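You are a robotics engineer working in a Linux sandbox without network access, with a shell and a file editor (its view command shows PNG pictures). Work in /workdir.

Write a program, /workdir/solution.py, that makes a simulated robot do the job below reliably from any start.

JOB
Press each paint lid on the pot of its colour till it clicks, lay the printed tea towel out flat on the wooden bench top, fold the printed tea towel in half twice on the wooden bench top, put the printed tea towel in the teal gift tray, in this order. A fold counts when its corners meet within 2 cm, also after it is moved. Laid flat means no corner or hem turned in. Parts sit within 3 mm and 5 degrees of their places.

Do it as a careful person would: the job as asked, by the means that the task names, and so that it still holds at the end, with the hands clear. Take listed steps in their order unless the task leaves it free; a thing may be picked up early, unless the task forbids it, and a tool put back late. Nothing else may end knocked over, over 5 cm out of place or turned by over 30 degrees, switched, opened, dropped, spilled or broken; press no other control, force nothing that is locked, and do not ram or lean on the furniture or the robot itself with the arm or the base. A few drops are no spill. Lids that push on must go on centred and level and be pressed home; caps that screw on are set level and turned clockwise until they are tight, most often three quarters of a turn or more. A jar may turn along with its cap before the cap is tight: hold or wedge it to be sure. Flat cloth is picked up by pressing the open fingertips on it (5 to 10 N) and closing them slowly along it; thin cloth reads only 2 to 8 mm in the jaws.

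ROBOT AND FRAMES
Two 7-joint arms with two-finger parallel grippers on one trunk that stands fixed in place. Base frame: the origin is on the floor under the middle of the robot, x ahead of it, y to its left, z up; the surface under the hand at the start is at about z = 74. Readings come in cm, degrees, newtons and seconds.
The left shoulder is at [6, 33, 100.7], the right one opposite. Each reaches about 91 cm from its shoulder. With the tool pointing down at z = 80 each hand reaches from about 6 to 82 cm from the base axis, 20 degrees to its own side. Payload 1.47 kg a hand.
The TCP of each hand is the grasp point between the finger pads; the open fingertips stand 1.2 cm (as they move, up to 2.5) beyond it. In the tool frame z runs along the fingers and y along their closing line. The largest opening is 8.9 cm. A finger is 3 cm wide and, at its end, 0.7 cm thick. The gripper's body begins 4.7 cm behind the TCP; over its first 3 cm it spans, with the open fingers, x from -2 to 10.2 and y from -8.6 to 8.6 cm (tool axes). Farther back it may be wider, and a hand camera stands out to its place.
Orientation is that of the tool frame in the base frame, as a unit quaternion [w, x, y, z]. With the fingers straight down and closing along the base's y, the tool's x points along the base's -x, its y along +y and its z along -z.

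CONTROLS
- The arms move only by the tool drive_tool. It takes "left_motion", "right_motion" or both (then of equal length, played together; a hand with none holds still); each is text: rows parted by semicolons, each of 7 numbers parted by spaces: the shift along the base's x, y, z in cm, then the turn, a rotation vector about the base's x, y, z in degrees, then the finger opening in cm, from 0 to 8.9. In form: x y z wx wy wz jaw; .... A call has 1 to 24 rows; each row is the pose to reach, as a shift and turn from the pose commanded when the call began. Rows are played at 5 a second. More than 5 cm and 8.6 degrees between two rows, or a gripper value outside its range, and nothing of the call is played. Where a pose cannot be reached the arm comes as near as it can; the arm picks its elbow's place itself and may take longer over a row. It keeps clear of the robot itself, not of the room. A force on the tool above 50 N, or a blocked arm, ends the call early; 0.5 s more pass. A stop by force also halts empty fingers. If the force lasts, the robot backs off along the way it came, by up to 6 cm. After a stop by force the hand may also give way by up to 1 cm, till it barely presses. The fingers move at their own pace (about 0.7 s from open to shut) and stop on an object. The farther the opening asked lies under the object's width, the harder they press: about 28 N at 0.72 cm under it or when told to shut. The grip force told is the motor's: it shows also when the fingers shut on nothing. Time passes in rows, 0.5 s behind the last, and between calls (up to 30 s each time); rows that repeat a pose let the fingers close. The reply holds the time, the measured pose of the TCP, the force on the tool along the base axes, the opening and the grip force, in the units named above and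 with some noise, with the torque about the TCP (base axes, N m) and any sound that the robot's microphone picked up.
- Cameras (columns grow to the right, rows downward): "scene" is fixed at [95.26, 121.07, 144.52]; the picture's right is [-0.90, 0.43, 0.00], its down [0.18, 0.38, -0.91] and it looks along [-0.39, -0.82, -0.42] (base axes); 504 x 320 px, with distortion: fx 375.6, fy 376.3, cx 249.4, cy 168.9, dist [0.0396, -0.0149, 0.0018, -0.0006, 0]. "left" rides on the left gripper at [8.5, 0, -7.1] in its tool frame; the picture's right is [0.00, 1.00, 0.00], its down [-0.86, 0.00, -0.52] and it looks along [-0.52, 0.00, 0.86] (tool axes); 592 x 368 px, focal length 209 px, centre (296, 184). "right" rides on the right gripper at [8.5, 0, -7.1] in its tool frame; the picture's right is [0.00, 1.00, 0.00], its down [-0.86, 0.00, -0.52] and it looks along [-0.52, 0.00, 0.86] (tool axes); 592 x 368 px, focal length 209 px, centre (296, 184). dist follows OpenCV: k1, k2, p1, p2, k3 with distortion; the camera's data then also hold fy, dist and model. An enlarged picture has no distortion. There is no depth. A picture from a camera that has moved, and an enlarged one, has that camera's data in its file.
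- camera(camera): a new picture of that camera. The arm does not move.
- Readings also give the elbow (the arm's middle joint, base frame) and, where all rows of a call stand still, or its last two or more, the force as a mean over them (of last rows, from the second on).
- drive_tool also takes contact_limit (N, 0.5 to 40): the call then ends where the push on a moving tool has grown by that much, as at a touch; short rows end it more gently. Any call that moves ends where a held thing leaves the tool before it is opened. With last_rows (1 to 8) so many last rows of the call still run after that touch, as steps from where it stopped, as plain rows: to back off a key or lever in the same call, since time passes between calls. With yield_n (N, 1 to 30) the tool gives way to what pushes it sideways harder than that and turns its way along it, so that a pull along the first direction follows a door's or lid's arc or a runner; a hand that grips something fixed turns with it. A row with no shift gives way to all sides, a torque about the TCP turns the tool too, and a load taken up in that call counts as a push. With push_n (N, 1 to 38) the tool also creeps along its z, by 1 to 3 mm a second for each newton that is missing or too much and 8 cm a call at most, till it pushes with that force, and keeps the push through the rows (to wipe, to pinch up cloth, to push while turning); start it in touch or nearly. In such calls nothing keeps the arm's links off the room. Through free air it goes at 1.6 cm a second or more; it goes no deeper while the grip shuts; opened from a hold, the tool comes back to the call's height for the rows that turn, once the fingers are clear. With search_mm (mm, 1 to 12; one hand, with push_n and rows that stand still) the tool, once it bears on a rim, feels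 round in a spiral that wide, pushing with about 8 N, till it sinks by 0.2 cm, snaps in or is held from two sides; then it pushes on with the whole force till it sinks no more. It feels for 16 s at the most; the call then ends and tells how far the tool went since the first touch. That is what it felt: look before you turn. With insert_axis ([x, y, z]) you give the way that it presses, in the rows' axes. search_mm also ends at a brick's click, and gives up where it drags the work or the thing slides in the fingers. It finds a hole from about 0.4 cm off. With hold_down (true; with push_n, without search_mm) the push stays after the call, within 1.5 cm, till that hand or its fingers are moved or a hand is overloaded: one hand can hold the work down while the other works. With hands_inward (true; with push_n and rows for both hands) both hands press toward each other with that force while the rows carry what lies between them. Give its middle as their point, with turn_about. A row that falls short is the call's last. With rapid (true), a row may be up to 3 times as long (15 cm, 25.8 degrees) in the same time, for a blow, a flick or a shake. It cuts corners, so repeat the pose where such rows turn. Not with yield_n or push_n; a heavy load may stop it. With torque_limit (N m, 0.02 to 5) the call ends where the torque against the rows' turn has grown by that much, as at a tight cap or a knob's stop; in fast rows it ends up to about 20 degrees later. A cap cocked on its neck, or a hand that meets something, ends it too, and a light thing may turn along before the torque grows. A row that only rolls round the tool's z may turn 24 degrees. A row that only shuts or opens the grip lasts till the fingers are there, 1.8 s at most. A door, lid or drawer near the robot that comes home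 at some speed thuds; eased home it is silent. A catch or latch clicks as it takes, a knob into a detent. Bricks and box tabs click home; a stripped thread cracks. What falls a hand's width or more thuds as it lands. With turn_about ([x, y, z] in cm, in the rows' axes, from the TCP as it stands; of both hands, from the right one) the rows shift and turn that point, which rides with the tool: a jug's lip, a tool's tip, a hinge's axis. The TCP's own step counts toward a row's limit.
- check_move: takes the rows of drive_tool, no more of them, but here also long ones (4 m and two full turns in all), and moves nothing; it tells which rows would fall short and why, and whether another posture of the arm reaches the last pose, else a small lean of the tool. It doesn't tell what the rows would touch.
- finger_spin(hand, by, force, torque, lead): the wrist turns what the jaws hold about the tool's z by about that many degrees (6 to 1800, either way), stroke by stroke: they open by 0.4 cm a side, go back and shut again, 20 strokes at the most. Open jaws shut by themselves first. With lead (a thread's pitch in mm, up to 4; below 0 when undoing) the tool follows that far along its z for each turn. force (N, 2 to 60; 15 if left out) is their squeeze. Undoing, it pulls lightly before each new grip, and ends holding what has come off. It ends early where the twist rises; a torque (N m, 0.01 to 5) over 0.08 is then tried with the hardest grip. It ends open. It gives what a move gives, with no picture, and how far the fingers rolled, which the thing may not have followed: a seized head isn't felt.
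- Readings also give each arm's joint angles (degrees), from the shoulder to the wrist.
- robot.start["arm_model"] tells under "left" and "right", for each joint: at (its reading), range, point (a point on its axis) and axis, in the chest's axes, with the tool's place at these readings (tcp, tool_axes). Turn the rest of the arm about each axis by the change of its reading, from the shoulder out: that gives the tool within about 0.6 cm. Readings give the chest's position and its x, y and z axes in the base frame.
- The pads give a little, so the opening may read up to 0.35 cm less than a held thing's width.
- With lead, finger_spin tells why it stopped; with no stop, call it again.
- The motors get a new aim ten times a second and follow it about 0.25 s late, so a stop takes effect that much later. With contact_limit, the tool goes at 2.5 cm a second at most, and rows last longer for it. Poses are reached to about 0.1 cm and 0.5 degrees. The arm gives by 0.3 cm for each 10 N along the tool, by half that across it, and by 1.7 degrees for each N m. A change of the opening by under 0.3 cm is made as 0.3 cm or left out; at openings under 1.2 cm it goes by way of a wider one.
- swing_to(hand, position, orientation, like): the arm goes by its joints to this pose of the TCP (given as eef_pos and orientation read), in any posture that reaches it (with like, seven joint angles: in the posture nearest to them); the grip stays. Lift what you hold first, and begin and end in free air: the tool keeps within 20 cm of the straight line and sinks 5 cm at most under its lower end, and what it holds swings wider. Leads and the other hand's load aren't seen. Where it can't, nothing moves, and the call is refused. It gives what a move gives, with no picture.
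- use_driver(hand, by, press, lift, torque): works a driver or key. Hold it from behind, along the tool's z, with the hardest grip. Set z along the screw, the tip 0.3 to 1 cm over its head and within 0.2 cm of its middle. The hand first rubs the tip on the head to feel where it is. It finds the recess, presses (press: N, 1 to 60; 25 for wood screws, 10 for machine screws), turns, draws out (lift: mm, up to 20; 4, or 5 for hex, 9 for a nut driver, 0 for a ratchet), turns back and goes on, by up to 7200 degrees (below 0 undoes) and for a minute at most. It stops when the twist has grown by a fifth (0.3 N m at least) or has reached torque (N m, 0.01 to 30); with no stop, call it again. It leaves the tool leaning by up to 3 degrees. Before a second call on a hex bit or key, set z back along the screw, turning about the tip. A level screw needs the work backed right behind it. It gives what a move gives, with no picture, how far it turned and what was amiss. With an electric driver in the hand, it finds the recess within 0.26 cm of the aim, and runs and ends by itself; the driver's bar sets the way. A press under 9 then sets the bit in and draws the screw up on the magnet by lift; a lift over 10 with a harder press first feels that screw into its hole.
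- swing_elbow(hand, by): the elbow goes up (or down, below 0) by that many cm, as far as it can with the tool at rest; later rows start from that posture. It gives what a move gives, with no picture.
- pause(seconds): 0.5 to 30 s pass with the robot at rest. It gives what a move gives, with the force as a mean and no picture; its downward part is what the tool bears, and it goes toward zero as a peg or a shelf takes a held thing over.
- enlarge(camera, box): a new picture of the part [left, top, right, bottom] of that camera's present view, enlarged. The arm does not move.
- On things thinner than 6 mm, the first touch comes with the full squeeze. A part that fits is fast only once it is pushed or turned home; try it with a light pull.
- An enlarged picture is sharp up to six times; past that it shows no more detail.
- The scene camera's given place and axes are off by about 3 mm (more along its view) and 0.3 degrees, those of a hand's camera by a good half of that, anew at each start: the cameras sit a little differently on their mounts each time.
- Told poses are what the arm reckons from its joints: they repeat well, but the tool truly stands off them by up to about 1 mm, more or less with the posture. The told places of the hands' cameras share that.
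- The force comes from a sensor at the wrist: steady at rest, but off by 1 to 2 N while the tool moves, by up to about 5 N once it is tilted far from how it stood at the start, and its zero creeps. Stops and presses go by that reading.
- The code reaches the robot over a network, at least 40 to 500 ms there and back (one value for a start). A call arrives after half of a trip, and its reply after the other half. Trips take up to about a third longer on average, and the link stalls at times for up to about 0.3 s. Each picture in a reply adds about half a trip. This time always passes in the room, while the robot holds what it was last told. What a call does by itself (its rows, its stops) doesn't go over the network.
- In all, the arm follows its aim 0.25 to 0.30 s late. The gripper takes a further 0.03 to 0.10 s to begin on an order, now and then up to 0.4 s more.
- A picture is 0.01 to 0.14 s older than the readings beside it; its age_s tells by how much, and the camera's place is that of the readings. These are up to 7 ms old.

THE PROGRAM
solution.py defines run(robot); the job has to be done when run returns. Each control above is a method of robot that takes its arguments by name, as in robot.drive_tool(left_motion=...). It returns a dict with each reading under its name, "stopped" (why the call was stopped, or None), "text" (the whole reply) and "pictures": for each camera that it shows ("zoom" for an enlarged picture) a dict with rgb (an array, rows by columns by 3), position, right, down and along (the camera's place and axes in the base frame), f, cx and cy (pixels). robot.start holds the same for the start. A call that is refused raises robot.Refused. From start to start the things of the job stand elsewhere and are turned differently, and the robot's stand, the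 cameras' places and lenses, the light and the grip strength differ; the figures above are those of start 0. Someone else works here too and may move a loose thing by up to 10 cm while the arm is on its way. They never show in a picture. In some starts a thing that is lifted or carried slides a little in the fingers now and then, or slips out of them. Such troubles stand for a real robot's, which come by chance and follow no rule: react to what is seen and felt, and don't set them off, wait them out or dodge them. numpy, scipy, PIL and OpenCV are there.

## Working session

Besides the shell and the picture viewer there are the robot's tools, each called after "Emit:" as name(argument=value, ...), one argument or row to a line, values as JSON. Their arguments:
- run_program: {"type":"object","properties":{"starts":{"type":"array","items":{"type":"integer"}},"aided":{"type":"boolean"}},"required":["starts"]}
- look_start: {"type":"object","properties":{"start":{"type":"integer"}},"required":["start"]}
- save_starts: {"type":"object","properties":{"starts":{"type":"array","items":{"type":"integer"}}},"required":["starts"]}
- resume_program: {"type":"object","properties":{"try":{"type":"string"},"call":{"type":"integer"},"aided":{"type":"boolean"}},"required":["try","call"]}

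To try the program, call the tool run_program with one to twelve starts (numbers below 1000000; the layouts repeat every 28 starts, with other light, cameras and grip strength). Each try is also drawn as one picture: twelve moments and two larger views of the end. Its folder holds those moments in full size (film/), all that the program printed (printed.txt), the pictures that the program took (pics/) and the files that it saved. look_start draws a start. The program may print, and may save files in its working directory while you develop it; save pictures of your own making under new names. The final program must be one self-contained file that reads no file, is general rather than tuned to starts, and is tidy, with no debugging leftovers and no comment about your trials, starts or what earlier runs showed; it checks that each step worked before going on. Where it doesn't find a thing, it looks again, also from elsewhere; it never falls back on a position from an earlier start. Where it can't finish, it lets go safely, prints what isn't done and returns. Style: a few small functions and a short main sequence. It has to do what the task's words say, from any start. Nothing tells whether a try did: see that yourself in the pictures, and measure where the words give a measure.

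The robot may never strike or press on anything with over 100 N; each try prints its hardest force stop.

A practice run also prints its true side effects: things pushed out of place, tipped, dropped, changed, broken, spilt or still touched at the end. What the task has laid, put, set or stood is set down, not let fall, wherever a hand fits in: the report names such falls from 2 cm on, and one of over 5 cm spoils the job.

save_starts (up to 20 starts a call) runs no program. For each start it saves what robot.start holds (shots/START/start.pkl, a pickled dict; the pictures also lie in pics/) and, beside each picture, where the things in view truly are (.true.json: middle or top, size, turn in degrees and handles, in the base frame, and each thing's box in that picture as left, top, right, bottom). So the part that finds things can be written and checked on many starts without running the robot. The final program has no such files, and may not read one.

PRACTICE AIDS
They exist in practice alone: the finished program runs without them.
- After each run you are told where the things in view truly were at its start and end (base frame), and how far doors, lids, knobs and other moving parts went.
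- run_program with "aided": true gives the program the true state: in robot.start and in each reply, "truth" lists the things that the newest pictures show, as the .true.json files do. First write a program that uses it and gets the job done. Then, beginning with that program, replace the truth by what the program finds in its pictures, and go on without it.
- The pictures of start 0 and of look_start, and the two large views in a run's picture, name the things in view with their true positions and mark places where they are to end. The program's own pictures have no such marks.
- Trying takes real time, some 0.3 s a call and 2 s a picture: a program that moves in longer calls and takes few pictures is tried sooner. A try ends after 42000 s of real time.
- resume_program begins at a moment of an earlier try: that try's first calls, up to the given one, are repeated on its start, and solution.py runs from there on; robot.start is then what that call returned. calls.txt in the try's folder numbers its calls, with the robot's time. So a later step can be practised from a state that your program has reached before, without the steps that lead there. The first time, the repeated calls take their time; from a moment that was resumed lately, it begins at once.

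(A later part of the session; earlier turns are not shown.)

```bash
cd /workdir && ls && ls src && wc -l src/*
```

```text
pics
runs
shots
solution.py
src
src_012
src_013
src_019
src_021
src_022
src_025
start0
tmp
tools
base.py
cloth.py
clothsee.py
dev.py
devcloth.py
dry.py
e1.py
e10.py
e11.py
e12.py
e13.py
e14.py
e15.py
e16.py
e17.py
e2.py
e3.py
e4.py
e5.py
e6.py
e7.py
e8.py
e9.py
geom.py
lids.py
lidsee.py
   176 src/base.py
   499 src/cloth.py
   129 src/clothsee.py
    61 src/dev.py
    31 src/devcloth.py
    83 src/dry.py
    17 src/e1.py
    57 src/e10.py
   115 src/e11.py
   114 src/e12.py
   119 src/e13.py
   152 src/e14.py
   121 src/e15.py
    10 src/e16.py
    19 src/e17.py
    18 src/e2.py
   132 src/e3.py
   167 src/e4.py
   107 src/e5.py
    22 src/e6.py
    26 src/e7.py
   289 src/e8.py
    35 src/e9.py
    58 src/geom.py
   163 src/lids.py
    92 src/lidsee.py
  2812 total
```

```bash
cd /workdir && cat src/cloth.py
```

```text
X, Y = np.eye(2)
FACING = {"left": 270.0, "right": 90.0}
CROSSWISE = {"left": 180.0, "right": 90.0}
IN_FILE = {"left": 270.0, "right": 270.0}
BITES, GAP, HEM, INSET, LAYER = (3.0, 3.4, 3.8), 1.2, 2.1, 1.5, 0.13
RIDGE = 20.4
LET_FALL = (1.3, 0, 0), (2, 0, 0), (2.7, 0, 0.1), (3.4, 0, 0.3), (3.4, 0, 0.8), (3.4, 0, 2), (3.4, 0, 5)
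SMOOTH_OUT = *LET_FALL[:5], (2.4, -2, 0), (2.4, -2, -1.8), (2.4, -1, -2), (2.4, 0.5, -2), (2.4, 2, -2), (2.4, 3, -2.1), (2.4, 3, -1), (2.4, 2, 3.5)
Bite = collections.namedtuple("Bite", "xy out yaw")
Edge = collections.namedtuple("Edge", "across yaws insets layers")
LOOSE_EDGES = [Edge(across, yaws, {"left": 2.5, "right": 2.5}, 1) for across, yaws in ((Y, FACING), (toward(22), IN_FILE))]
DOUBLE_EDGE = Edge(X, IN_FILE, {"left": 3.5, "right": 1.8}, 2)


def right_of(v):
    return vec(v[1], -v[0])


def raised(p, by):
    return p + vec(0, 0, by, 0, 0, 0)


def level_reach(hand, p, limit=63.8):
    """The pose, leaning as far as it takes to reach it, but so that both fingertips stay on one level."""
    way = toward(p[3]) * np.sign(toward(p[3]) @ (p[:2] - SHOULDER[hand][:2]))
    p = p.copy()
    for _ in range(15):
        if stretch(hand, p) > limit:
            p += vec(0, 0, 0.04, 0, *(2 * way))
    return reachable(hand, p, limit + 0.4)


def abreast(middle, height, span, yaws=FACING, across=Y, reach=reachable):
    """Poses for both hands; across points from the right one to the left one."""
    return {h: reach(h, pose(middle + SIDE[h] * across * span / 2, TOP + height, yaws[h] + heading(across) - 90)) for h in HANDS}


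def leaning(lean):
    """A way to reach that starts from this lean."""
    def reach(hand, p):
        return level_reach(hand, p + vec(0, 0, 0, 0, *lean), 61.8)
    return reach


def paired(*place):
    """Poses for both hands that lean alike, so that the wrists keep apart."""
    return abreast(*place, reach=leaning(abreast(*place)["left"][4:]))


def over(hand, xy, height, yaw=180.0):
    return {hand: reachable(hand, pose(xy, TOP + height, yaw))}


def apart(bot):
    return norm(bot.pose("left")[:3] - bot.pose("right")[:3])


def carry(bot, *stations, **options):
    """Takes the hands through the stations and makes sure that they got there."""
    stopped = bot.follow({h: [s[h] for s in stations] for h in stations[0]}, **options)["stopped"]
    if stopped or bot.misses(stations[-1]):
        raise Setback(stopped or "a hand fell short")


class Bench:
    """The bench's near edge, the tray, and the middle of the free lane to the right of it."""

    def __init__(self, bot):
        self.bot = bot
        for xy in ((48, 25), (40, 40), (55, 30), (45, 15)):
            self.post = over("left", xy, 42)
            carry(bot, self.post, jaw=OPEN)
            pic = bot.look("left")
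            if self.find_tray(pic):
                break
        else:
            raise Setback("the tray is not to be seen")
        self.lane = np.clip(0, self.tray[1] - 45, self.tray[1] - 39)
        scene = Scene(pic, TOP, ((10, self.lane - 5), (60, self.lane + 22)))
        self.edge = np.median(scene.xy[np.argmax(ndi.binary_opening(scene.wood, iterations=3) | scene.cloth, 0), 0, 0])
        self.area = vec(self.edge, self.lane - 27), vec(self.edge + 76, self.tray[1] + 24)

    def find_tray(self, *pics):
        """The tray is what shows teal both on the level of its rim and on that of its foot."""
        levels = [(Scene(pic, TOP), Scene(pic, TOP + TRAY_HEIGHT)) for pic in pics]
        teal = ndi.binary_opening(np.any([foot.teal & rim.teal for foot, rim in levels], 0), iterations=2)
        if not teal.any():
            return False
        middle, size, angle = cv2.minAreaRect(np.float32(levels[0][0].xy[largest(ndi.binary_dilation(teal, iterations=20), teal) & teal]))
        log("TRAYSEEN", vec(*middle), vec(*size), angle, TRUTH.get("towel tray", {}).get("top"), TRUTH.get("towel tray", {}).get("yaw"))
        if abs(np.sort(size) - TRAY_SIZE).max() > 2.5:
            return False
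        self.tray, self.tray_way = vec(*middle), toward(nearest_turn(angle + 90 * (size[1] > size[0]), 90, 180))
        return True

    def free(self, xy, margin):
        """Whether these places keep that far from the bench's edge and the tray's walls."""
        beyond_wall = (abs((xy - self.tray) @ np.array([right_of(self.tray_way), self.tray_way]).T) - TRAY_SIZE / 2).max(-1)
        return (abs(beyond_wall) > margin) & (xy > self.area[0] + margin - (2.5, 0)).all(-1)

    def has_room(self, bite, opening):
        middle, half = bite.xy + bite.out * opening / 2, toward(bite.yaw + 90) * (opening / 2 + 0.3)
        return self.free(np.linspace(middle - half, middle + half), 1.9).all()

    def see(self, hand, around=None, radius=9, height=0.2):
        if around is None:
            return Scene(self.bot.look(hand), TOP + height, self.area)
        return Scene(self.bot.look(hand), TOP + height, (np.maximum(around - radius, self.area[0]), around + radius), 0.1 if radius < 15 else 0.2)

    def overview(self):
        carry(self.bot, self.post | over("right", (self.edge + 27, self.lane - 6.5), 38, 90), jaw=OPEN)
        self.find_tray(self.bot.look("left"))
        return self.see("right")

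    def ends_below(self, guesses, across):
        """Each hand's close view of its end of an edge, and the way from the right one to the left one."""
        seen = {h: self.see(h, xy, height=0.3).ends(across)[h] for h, xy in guesses.items()}
        return seen, unit(seen["left"] - seen["right"])


def pinch(bot, bench, bites, opening, thickness, base=0.0, force=7):
    """One fingertip holds the cloth down at the bite; the other comes from farther out, that much lower, and ploughs it up."""
    def touching(bite, jaw):
        height = base + thickness * (1 - min(jaw, 3) / 6)
        return pose(bite.xy + bite.out * jaw / 2, TOP + 0.05 + height, bite.yaw, -bite.out * np.degrees(thickness / max(jaw, 3)))

    def at(h, jaw):
        hardest = max((raised(touching(bites[h], j), 2) for j in (0, 3, opening)), key=lambda p: stretch(h, p))
        return advance(touching(bites[h], jaw) + level_reach(h, hardest) - hardest, TIP - tip_length(jaw))

    if not all(bench.has_room(bite, opening) for bite in bites.values()):
        raise Setback("no room for the fingers")
    carry(bot, *({h: reachable(h, raised(at(h, opening), z), 64.2) for h in bites} for z in (8, 3.5, 1.5)), jaw=opening)
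    zero = {h: bot.force(h)[2] for h in bites}
    carry(bot, {h: at(h, opening) for h in bites}, step=0.4)
    for _ in range(4):
        press = {h: bot.force(h)[2] - zero[h] for h in bites}
        give = {h: vec(0, 0, np.clip((press[h] - force) / 33, -force / 30, 0.6)) for h in bites}
        if min(press.values()) > 1.5:
            break
        bot.play({h: [[*give[h], 0, 0, 0, opening]] for h in bites})
    log("PRESS", *press.values())
    if max(press.values()) > 35:
        raise Setback("the fingers stand on something")
    bot.play({h: [[*(tcp(at(h, jaw)) - tcp(at(h, opening)) + give[h]), *(rotation(at(h, jaw)) * rotation(at(h, opening)).inv()).as_rotvec(degrees=True), jaw]
                  for jaw in (*np.arange(opening, 1.3, -0.5), 0)] for h in bites})
    bot.follow({h: [level_reach(h, pose(b.xy, TOP + 2.7 + thickness, b.yaw))] for h, b in bites.items()}, step=1.5)
    return all(0.15 < bot.width(h) < 2.5 for h in bites)


def release(bot, out, steps=LET_FALL):
    """Opens outward only, so that the hem between the fingers falls that way; steps give opening, advance and rise."""
    rows = {}
    for h in HANDS:
        way = rotation(bot.pose(h)).apply([0, 1, 0])
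        rows[h] = [[*(way * np.sign(way[:2] @ out) * jaw / 2 + vec(*(out * ahead), rise)), 0, 0, 0, jaw] for jaw, ahead, rise in steps]
    bot.play(rows)


def grip_spots(bench, scene, hand):
    points = scene.xy[ndi.distance_transform_edt(scene.cloth) * scene.cell > 2.6]
    return points[bench.free(points, 5.2) & (abs(norm(points - SHOULDER[hand][:2]) - 49) < 29) & (SIDE[hand] * (points[:, 1] - bench.lane) > -20)]


def take_anywhere(bot, bench, scene, hand, away_from):
    """Pinches the top layer as far from that point as the hand can."""
    spots = grip_spots(bench, scene, hand)
    if not len(spots):
        raise Setback("the towel is out of reach")
    spot = spots[np.argmax(norm(spots - away_from))]
    yaw = heading(spot - SHOULDER[hand][:2]) + 180
    if stretch(hand, pose(spot, TOP + 3)) < 63.8:
        yaw = nearest_turn(heading(spot - away_from) + 90, 180, 180)
    for opening in (4.0, 5.5):
        if pinch(bot, bench, {hand: Bite(spot - toward(yaw + 90) * opening / 2, toward(yaw + 90), yaw)}, opening, 0, 0.3):
            return
    raise Setback("the fingers did not get the towel")


def take_corner(bot, bench, hand, corner, depth, yaw):
    bite = Bite(corner.xy + corner.short * INSET + corner.long * depth, -corner.long, nearest_turn(heading(corner.short), yaw, 180))
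    held = bench.has_room(bite, depth + GAP) and pinch(bot, bench, {hand: bite}, depth + GAP, LAYER)
    zoom(bot, [hand], "corner")
    return held


def drop_end(bot, hand):
    carry(bot, over(hand, bot.pose(hand), 2.5, bot.pose(hand)[3]), step=3)
    bot.play({hand: [[0, 0, rise, 0, 0, 0, 3.5] for rise in (0, 3, 7)]})


def fetch(bot, bench):
    """The left hand brings the towel into the lane. Returns the right hand's view of it and where it was let go."""
    for offset in (8, -12, 24):
        carry(bot, over("left", bench.tray + (15, offset), 30, 270) | over("right", (bench.edge + 22, bench.lane - 32), 30, 90))
        scene = bench.see("left", height=2)
        if len(grip_spots(bench, scene, "left")):
            break
    take_anywhere(bot, bench, scene, "left", scene.points().mean(0) + (10, 10))
    end = vec(bench.edge + 50, bench.lane + 22)
    carry(bot, over("left", bot.pose("left")[:2] - (4, 4), 36), over("left", (bench.edge + 5, bench.lane + 2), 46))
    carry(bot, over("left", end, 8), step=3.5)
    drop_end(bot, "left")
    carry(bot, bench.post | over("right", (bench.edge + 20, bench.lane + 3), 23, 90), jaw=OPEN)
    scene = bench.see("right")
    log("FETCHED", TW())
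    return scene, end


def trail(bot, bench, scene, away_from):
    """The right hand drags the towel up over the bench's edge, so that a corner comes last. Returns how far it went."""
    start, end = vec(bench.edge - 5, min(bench.lane + 10, 0)), vec(bench.edge + 57, bench.lane - 13)
    take_anywhere(bot, bench, scene, "right", away_from)
    carry(bot, over("right", bot.pose("right"), 15), over("right", (bench.edge + 13, bench.lane), 50), over("right", start, 58))
    carry(bot, over("right", start, 44), over("right", (start + end) / 2, 20), over("right", end, 8), over("right", end - (17, 9), 17), step=4.2)
    bot.relax("right")
    return start, end


def take_tip(bot, bench, start, end):
    """The left hand takes the trailing corner, if that is far enough from the right one."""
    for depth in BITES:
        carry(bot, over("left", start + (17, 0), 23, 270), jaw=OPEN)
        scene = bench.see("left", start + (17, -7), 22)
        if scene.area() < 10:
            return False
        tip = scene.farthest(start - end)
        inward = unit(scene.points()[norm(scene.points() - tip) < 8].mean(0) - tip)
        seen = [c for c in scene.corners() if norm(c.xy - tip) < 4]
        log("TIP", depth, norm(tip - end), [(np.round(c.xy, 1).tolist(), round(c.flaw, 2)) for c in scene.corners(1)], bot.width("right"), DIST(bot.pose("right")), DIST(vec(*tip, TOP)))
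        if norm(tip - end) < 42:
            return False
        if take_corner(bot, bench, "left", seen[0] if seen else Corner(tip - right_of(inward) * INSET, inward, right_of(inward), 1), depth, 240):
            return True
    return False


def take_diagonal(bot, bench, scene):
    scene, end = (scene, scene.points().mean(0)) if len(grip_spots(bench, scene, "right")) else fetch(bot, bench)
    for _ in range(4):
        start, end = trail(bot, bench, scene, end)
        if take_tip(bot, bench, start, end):
            return
        carry(bot, bench.post | over("right", end - (10, 0), 6), jaw={"left": OPEN})
        drop_end(bot, "right")
        scene = bench.overview()
    raise Setback("no two opposite corners found")


def take_ear(bot, bench):
    """Laid down by its diagonal the towel shows its other corners; the right hand changes to the one next to the left hand."""
    span, y, near = apart(bot), bench.lane - 3, max(bench.edge + 6, 29)
    carry(bot, abreast(vec(near + 22, y), 33, span, CROSSWISE))
    carry(bot, *(abreast(vec(near + x, y), z, span, CROSSWISE) for x, z in ((33, 32), (6, 7), (0, 4.5))), step=4)
    bot.play({"right": [[0, 0, rise, 0, 0, 0, 3.5] for rise in (0, 3, 7)]})
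    hold = bot.pose("left")[:2]
    for depth in BITES:
        carry(bot, over("right", hold + (24, -19), 24, 90), jaw=OPEN)
        scene = bench.see("right", hold + (28, -12), 22)
        points = scene.points()
        ear = points[np.argmax(points @ toward(25) - 3 * (norm(points - hold) - SHORT).clip(0))]
        short = unit(hold - ear)
        log("EARS", ear, norm(hold - ear), [(np.round(c.xy, 1).tolist(), round(c.flaw, 2), round(heading(c.short) - heading(short))) for c in scene.corners(1)], DIST(bot.pose("left")), DIST(vec(*ear, TOP)))
        if norm(ear - hold) < 21:
            break
        seen = [c for c in scene.corners() if norm(c.xy - ear) < 6 and c.short @ short > 0.6]
        if take_corner(bot, bench, "right", seen[0] if seen else Corner(ear, -right_of(short), short, 1), depth, 160):
            return
    raise Setback("the fingers did not get the corner")


def pull_taut(bot, bench, yaws, limit):
    """Returns the span at which the held edge is taut, and how it twists the left hand."""
    middle, span = vec(bench.edge + 14, bench.lane + 2), np.clip(apart(bot), 23, 26)
    carry(bot, abreast(middle, 27, span, yaws))
    slack, twist = bot.force("left")[1], bot.state["left_ft_torque"][2]
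    while span < limit and slack - bot.force("left")[1] < 4:
        span += 2.5 if span < 27 else 1.2
        carry(bot, abreast(middle, 27, span, yaws))
    log("NOTE U%.1f/%.1f/%.2f" % (span, slack - bot.force("left")[1], bot.state["left_ft_torque"][2] - twist))
    return min(span, limit, SHORT - 2 * INSET), bot.state["left_ft_torque"][2] - twist


def edge_bites(edge, ends, depth):
    across = unit(ends["left"] - ends["right"])
    way = right_of(across)
    return {h: Bite(ends[h] - SIDE[h] * across * edge.insets[h] + way * depth, -way, edge.yaws[h] + heading(way)) for h in HANDS}


def within_grasp(bench, edge, ends):
    line = ends["left"] - ends["right"]
    return (unit(line) @ edge.across > 0.85 and 17 < norm(line) - sum(edge.insets.values()) < SHORT
            and all(bench.has_room(bite, BITES[0] + GAP) and 23.5 < norm(bite.xy - SHOULDER[h][:2]) < 77 for h, bite in edge_bites(edge, ends, BITES[0]).items()))


def take_edge(bot, bench, scene, edge):
    """Lifts all layers of the edge by its two ends. Returns how far its hem reaches beyond the fingers."""
    def above(depth, height):
        return {h: level_reach(h, pose(b.xy, TOP + height, b.yaw)) for h, b in edge_bites(edge, ends, depth).items()}

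    across = scene.axis(edge.across)
    ends = scene.ends(across)
    for depth in np.add(BITES, 0.2 * (edge.layers - 1)):
        carry(bot, above(depth, 10), jaw=OPEN)
        ends, across = bench.ends_below(ends, across)
        log("ENDS", edge.layers, depth, *ends.values(), TW())
        if not within_grasp(bench, edge, ends):
            raise Setback("the edge is out of shape")
        held = pinch(bot, bench, edge_bites(edge, ends, depth), depth + GAP, LAYER * edge.layers)
        if held and edge.layers > 1:
            carry(bot, above(depth + 4, 8), step=2.5)
            left = [bench.see(h, b.xy).cover(b.xy) for h, b in edge_bites(edge, ends, 1.5).items()]
            log("BEHIND", left)
            held = max(left) < 0.3
        zoom(bot, HANDS, "edge")
        log("HELD", held, *[bot.width(h) for h in HANDS], TW())
        if held:
            return HEM + depth - BITES[0]
        carry(bot, above(depth - 0.6, 1.5), above(depth - 0.6, 0.25 + LAYER * edge.layers), step=1.5)
        release(bot, -right_of(across))
    raise Setback("the fingers did not get the whole edge")


def draw_up(bot, bench, tail, length, *grip):
    """Draws the towel that hangs in front of the bench up over its edge, till its lower end lies at tail."""
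    way, inset = right_of(grip[-1]), tail[0] - bench.edge
    path = (-5 - inset, 0.8), (0.3 * length - inset, 0.42), (0.84 * length, 0.4)
    carry(bot, *(abreast(tail + way * ahead, share * length, *grip) for ahead, share in path), step=1.6 + length / 22)


def comb_out(bot, bench, yaws, span):
    """Hangs the towel in front of the bench, lays it down at full length and strokes its far hem flat."""
    def slanted(hand, p):
        ahead = vec(*(4.5 * way), 0, 0, 0, 0)
        p = reachable(hand, p + ahead + vec(0, 0, 0, 0, *(V["slant"] * way)), 63.5) - ahead
        return raised(p, abs(rotation(p).as_matrix()[2, :2]) @ (1.5, 0.7))

    length, tail = LONG - HEM, vec(max(bench.edge + 3.5, 28), bench.lane)
    too_far = norm(tail + (LONG, span / 2) - SHOULDER["left"][:2]) - 80
    tail[1] += np.clip(too_far, 0, 2)
    way = toward(np.clip(1.5 * (too_far - 4), 0, 4.5))
    grip = span, yaws, -right_of(way)
    front = tail - way * (tail[0] - bench.edge + 5)
    carry(bot, abreast(front + (15, 2), 30, span - 1, {h: (bot.pose(h)[3] + yaws[h]) / 2 for h in HANDS}), abreast(front, LONG + 2, *grip))
    draw_up(bot, bench, tail, length, *grip)
    carry(bot, abreast(tail + way * (length - 4), 8, *grip), abreast(tail + way * (length - 1.2), 2.3, *grip, slanted), step=2.5)
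    release(bot, way, SMOOTH_OUT)
    zoom(bot, HANDS, "far")
    log("COMBED", tail, TW())


def loose_edge(bench, scene):
    """A short edge that the hands can take, with an end that the print shows to be a corner."""
    for edge in LOOSE_EDGES if scene.area() > 0.62 * LONG * SHORT else ():
        across = scene.axis(edge.across)
        ends = scene.ends(across)
        known = any(norm(c.xy - end) < 3 and abs(c.short @ across) > 0.8 for c in scene.corners(0.6) for end in ends.values())
        if known and within_grasp(bench, edge, ends):
            return edge


def flatten(bot, bench):
    passes = 0
    for turn in range(10):
        scene = bench.overview()
        edge = passes < 3 and loose_edge(bench, scene)
        log("VIEW_flat", turn, scene.lies_flat(), edge and heading(edge.across), scene.cloth.sum() * 0.04 / 1680, TW(), [(np.round(c.xy, 1).tolist(), round(c.flaw, 2)) for c in scene.corners(1)])
        if scene.lies_flat():
            return scene
        LATE(bot)
        passes = passes + 1 if edge else 0
        if edge:
            take_edge(bot, bench, scene, edge)
            comb_out(bot, bench, edge.yaws, pull_taut(bot, bench, edge.yaws, SHORT - sum(edge.insets.values()))[0])
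        else:
            take_diagonal(bot, bench, scene)
            take_ear(bot, bench)
            span, twist = pull_taut(bot, bench, CROSSWISE, SHORT - 2)
            comb_out(bot, bench, FACING | {"left": 90 if twist < 0 and span > 25 else 270}, span)
    raise Setback("the towel does not lie flat")


def hang_up(bot, bench, y, length, yaws):
    """Lifts the towel clear and takes it in front of the bench, turned along its edge. Returns the span between the hands."""
    left, right = (bot.pose(h)[:2] for h in HANDS)
    middle, angle, span = (left + right) / 2, heading(left - right), apart(bot)
    trip = vec(bench.edge - 5, y) - middle
    carry(bot, *(paired(middle + trip * k, length + 2 + 2 * k, span, yaws, toward(angle + (90 - angle) * k)) for k in np.linspace(0, 1, 6)), step=3.5)
    bot.look("scene"); log("HANG", TW())
    return span


def folded(bot, bench, middle, size):
    """The view of the towel, which has to have about this size."""
    carry(bot, bench.post | over("right", middle, 22), jaw=OPEN)
    bench.find_tray(bot.look("left"))
    scene = bench.see("right", height=0.5)
    log("FOLDED", vec(*cv2.minAreaRect(np.float32(scene.points()))[1]), scene.area(), TW())
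    return scene


def first_fold(bot, bench, scene):
    """Pinches up the towel's middle line, so that its halves hang together, and lays them down as one."""
    middle, across, span, length = scene.points().mean(0), scene.axis(Y), SHORT - 4.5, LONG / 2 - 2
    way = right_of(across)
    carry(bot, abreast(middle, 13, span, FACING, across), jaw=OPEN)
    views = [bench.see(h, middle + SIDE[h] * across * 14, 14, LAYER) for h in HANDS]
    offsets = [nearest_turn((np.vstack([v.stars, v.hearts]) - middle) @ way, 0, LONG / 9) for v in views]
    log("MIDDLE", middle, heading(way), *offsets, TW())
    middle += way * np.mean([np.percentile(o, (30, 50, 70)) for o in offsets])
    held = pinch(bot, bench, {h: Bite(middle + SIDE[h] * across * span / 2, 0 * way, FACING[h] + heading(way)) for h in HANDS}, 4, 0)
    zoom(bot, HANDS, "tent")
    log("TENT", middle, *[bot.width(h) for h in HANDS], TW())
    if not held:
        raise Setback("the fingers did not get the towel's middle")
    tail = vec(max(bench.edge + 6, 30), np.clip(-16, bench.lane, bench.tray[1] - 39))
    grip = hang_up(bot, bench, tail[1], length, FACING), FACING, Y
    draw_up(bot, bench, tail, length, *grip)
    carry(bot, abreast(tail + X * (length - 0.5), 1.8, *grip), step=2.5)
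    release(bot, X)
    return folded(bot, bench, tail + X * LONG / 4, (LONG / 2, SHORT))


def second_fold(bot, bench, scene):
    """Draws the towel over the bench's edge by one side, then brings that side back onto the trailing one."""
    hem = take_edge(bot, bench, scene, DOUBLE_EDGE)
    tail = vec(max(bench.edge + 6, 30), min(bench.lane + 6, bench.tray[1] - 33))
    span = hang_up(bot, bench, tail[1], SHORT - hem, IN_FILE)
    draw_up(bot, bench, tail, SHORT - hem, span, IN_FILE, Y)
    carry(bot, abreast(tail + X * 15, 13, span, IN_FILE), step=2.8)
    width = span + sum(DOUBLE_EDGE.insets.values())
    ends, across = bench.ends_below({h: tail + SIDE[h] * Y * width / 2 for h in HANDS}, Y)
    log("TAILS", tail, *ends.values(), width, TW())
    if abs(norm(ends["left"] - ends["right"]) - width) > 3:
        raise Setback("the lower half is out of shape")
    middle, way = edge_bites(DOUBLE_EDGE, ends, hem)["right"].xy + across * span / 2, right_of(across)
    path = (6, 7), (2, 3 + V["drop"] / 2), (0.3, V["drop"] + 0.7), (0, V["drop"])
    carry(bot, *(abreast(middle + way * back, height, span, IN_FILE, across, level_reach) for back, height in path), step=2.5)
    zoom(bot, HANDS, "down")
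    log("DOWN", *[bot.pose(h)[:2] for h in HANDS], TW())
    release(bot, -way)
    carry(bot, abreast(middle, 10, span, IN_FILE, across), jaw=OPEN)
    after, _ = bench.ends_below(ends, across)
    log("LAID", *after.values(), TW())
    return folded(bot, bench, tail + X * SHORT / 4, (SHORT / 2, LONG / 2))


def put_in_tray(bot, bench, scene):
    """Lifts the folded towel by its last fold, draws it over the tray's near wall and lays it down inside."""
    across, hang = scene.axis(Y), V["hang"]
    way = right_of(across)
    near, far = np.percentile(scene.points() @ way, (2, 99.5))
    middle = across * np.percentile(scene.points() @ across, (2, 98)).mean() + way * (near + hang)
    log("QUARTER", middle, far - near, heading(way))
    bites = {h: Bite(middle + SIDE[h] * across * RIDGE / 2, way, IN_FILE[h] + heading(way)) for h in HANDS}
    held = pinch(bot, bench, bites, min(far - near - hang + 2.2, 8.5), 3.5 * LAYER)
    zoom(bot, HANDS, "spine")
    log("SPINEHELD", *[bot.width(h) for h in HANDS], TW())
    if not held:
        raise Setback("the fingers did not get the folded towel")
    carry(bot, *(abreast(middle - way * back, height, RIDGE, IN_FILE, across) for back, height in ((3, 0.65 * hang), (7, hang), (8, hang + 8))), step=3)
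    way = right_of(bench.tray_way)
    rim, radius = bench.tray - way * TRAY_SIZE[0] / 2, hang - 2
    path = [(-3, TRAY_HEIGHT + hang + 3), (-3, TRAY_HEIGHT + radius), *(toward(a) * radius + (0, TRAY_HEIGHT) for a in (90, 60, 30)),
            (hang + 1.2, 4.6), (hang + 2.2, 3.4), (hang + 2.2, 2.2)]
    stations = [abreast(rim + way * ahead, height, RIDGE, IN_FILE, bench.tray_way, leaning(-10 * way)) for ahead, height in path]
    carry(bot, stations[0], step=3.5)
    bot.look("scene"); log("HUNG", TW())
    carry(bot, *stations[1:], step=2.5)
    bot.look("left"); log("DOWN", TW())
    release(bot, way)


def let_go(bot, bench):
    """Lays down in the lane whatever the hands still hold, and lifts them clear."""
    def lift(hands):
        bot.follow({h: [reachable(h, raised(bot.pose(h), max(0, TOP + 14 - bot.pose(h)[2])) + vec(0, SIDE[h] * aside, 0, 0, 0, 0)) for aside in (0, 10)] for h in hands})

    for h in HANDS:
        bot.relax(h)
    holding = [h for h in HANDS if bot.jaw[h] == 0 and bot.width(h) > 0.08]
    if holding and max(bot.pose(h)[2] for h in holding) > TOP + 8:
        middle = np.mean([bot.pose(h)[:2] for h in HANDS], 0)
        spread = {h: (bot.pose(h)[:2] - middle) * min(1, 45 / apart(bot)) for h in HANDS}
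        bot.follow({h: [reachable(h, pose(vec(bench.edge + ahead, bench.lane + 3) + spread[h], TOP + height, bot.pose(h)[3]))
                        for ahead, height in ((16, 42), (36, 25), (36, 5))] for h in HANDS})
    bot.fingers(HANDS, 4)
    lift(HANDS)


def pack_towel(bot, bench, scene=None):
    scene = scene or flatten(bot, bench)
    scene = first_fold(bot, bench, scene)
    scene = second_fold(bot, bench, scene)
    put_in_tray(bot, bench, scene)
    carry(bot, over("left", bench.tray + (0, 2), 22, 270) | over("right", (bench.edge + 20, bench.lane - 5), 24), jaw=OPEN)
    bot.look("left"); log("END", TW())
```

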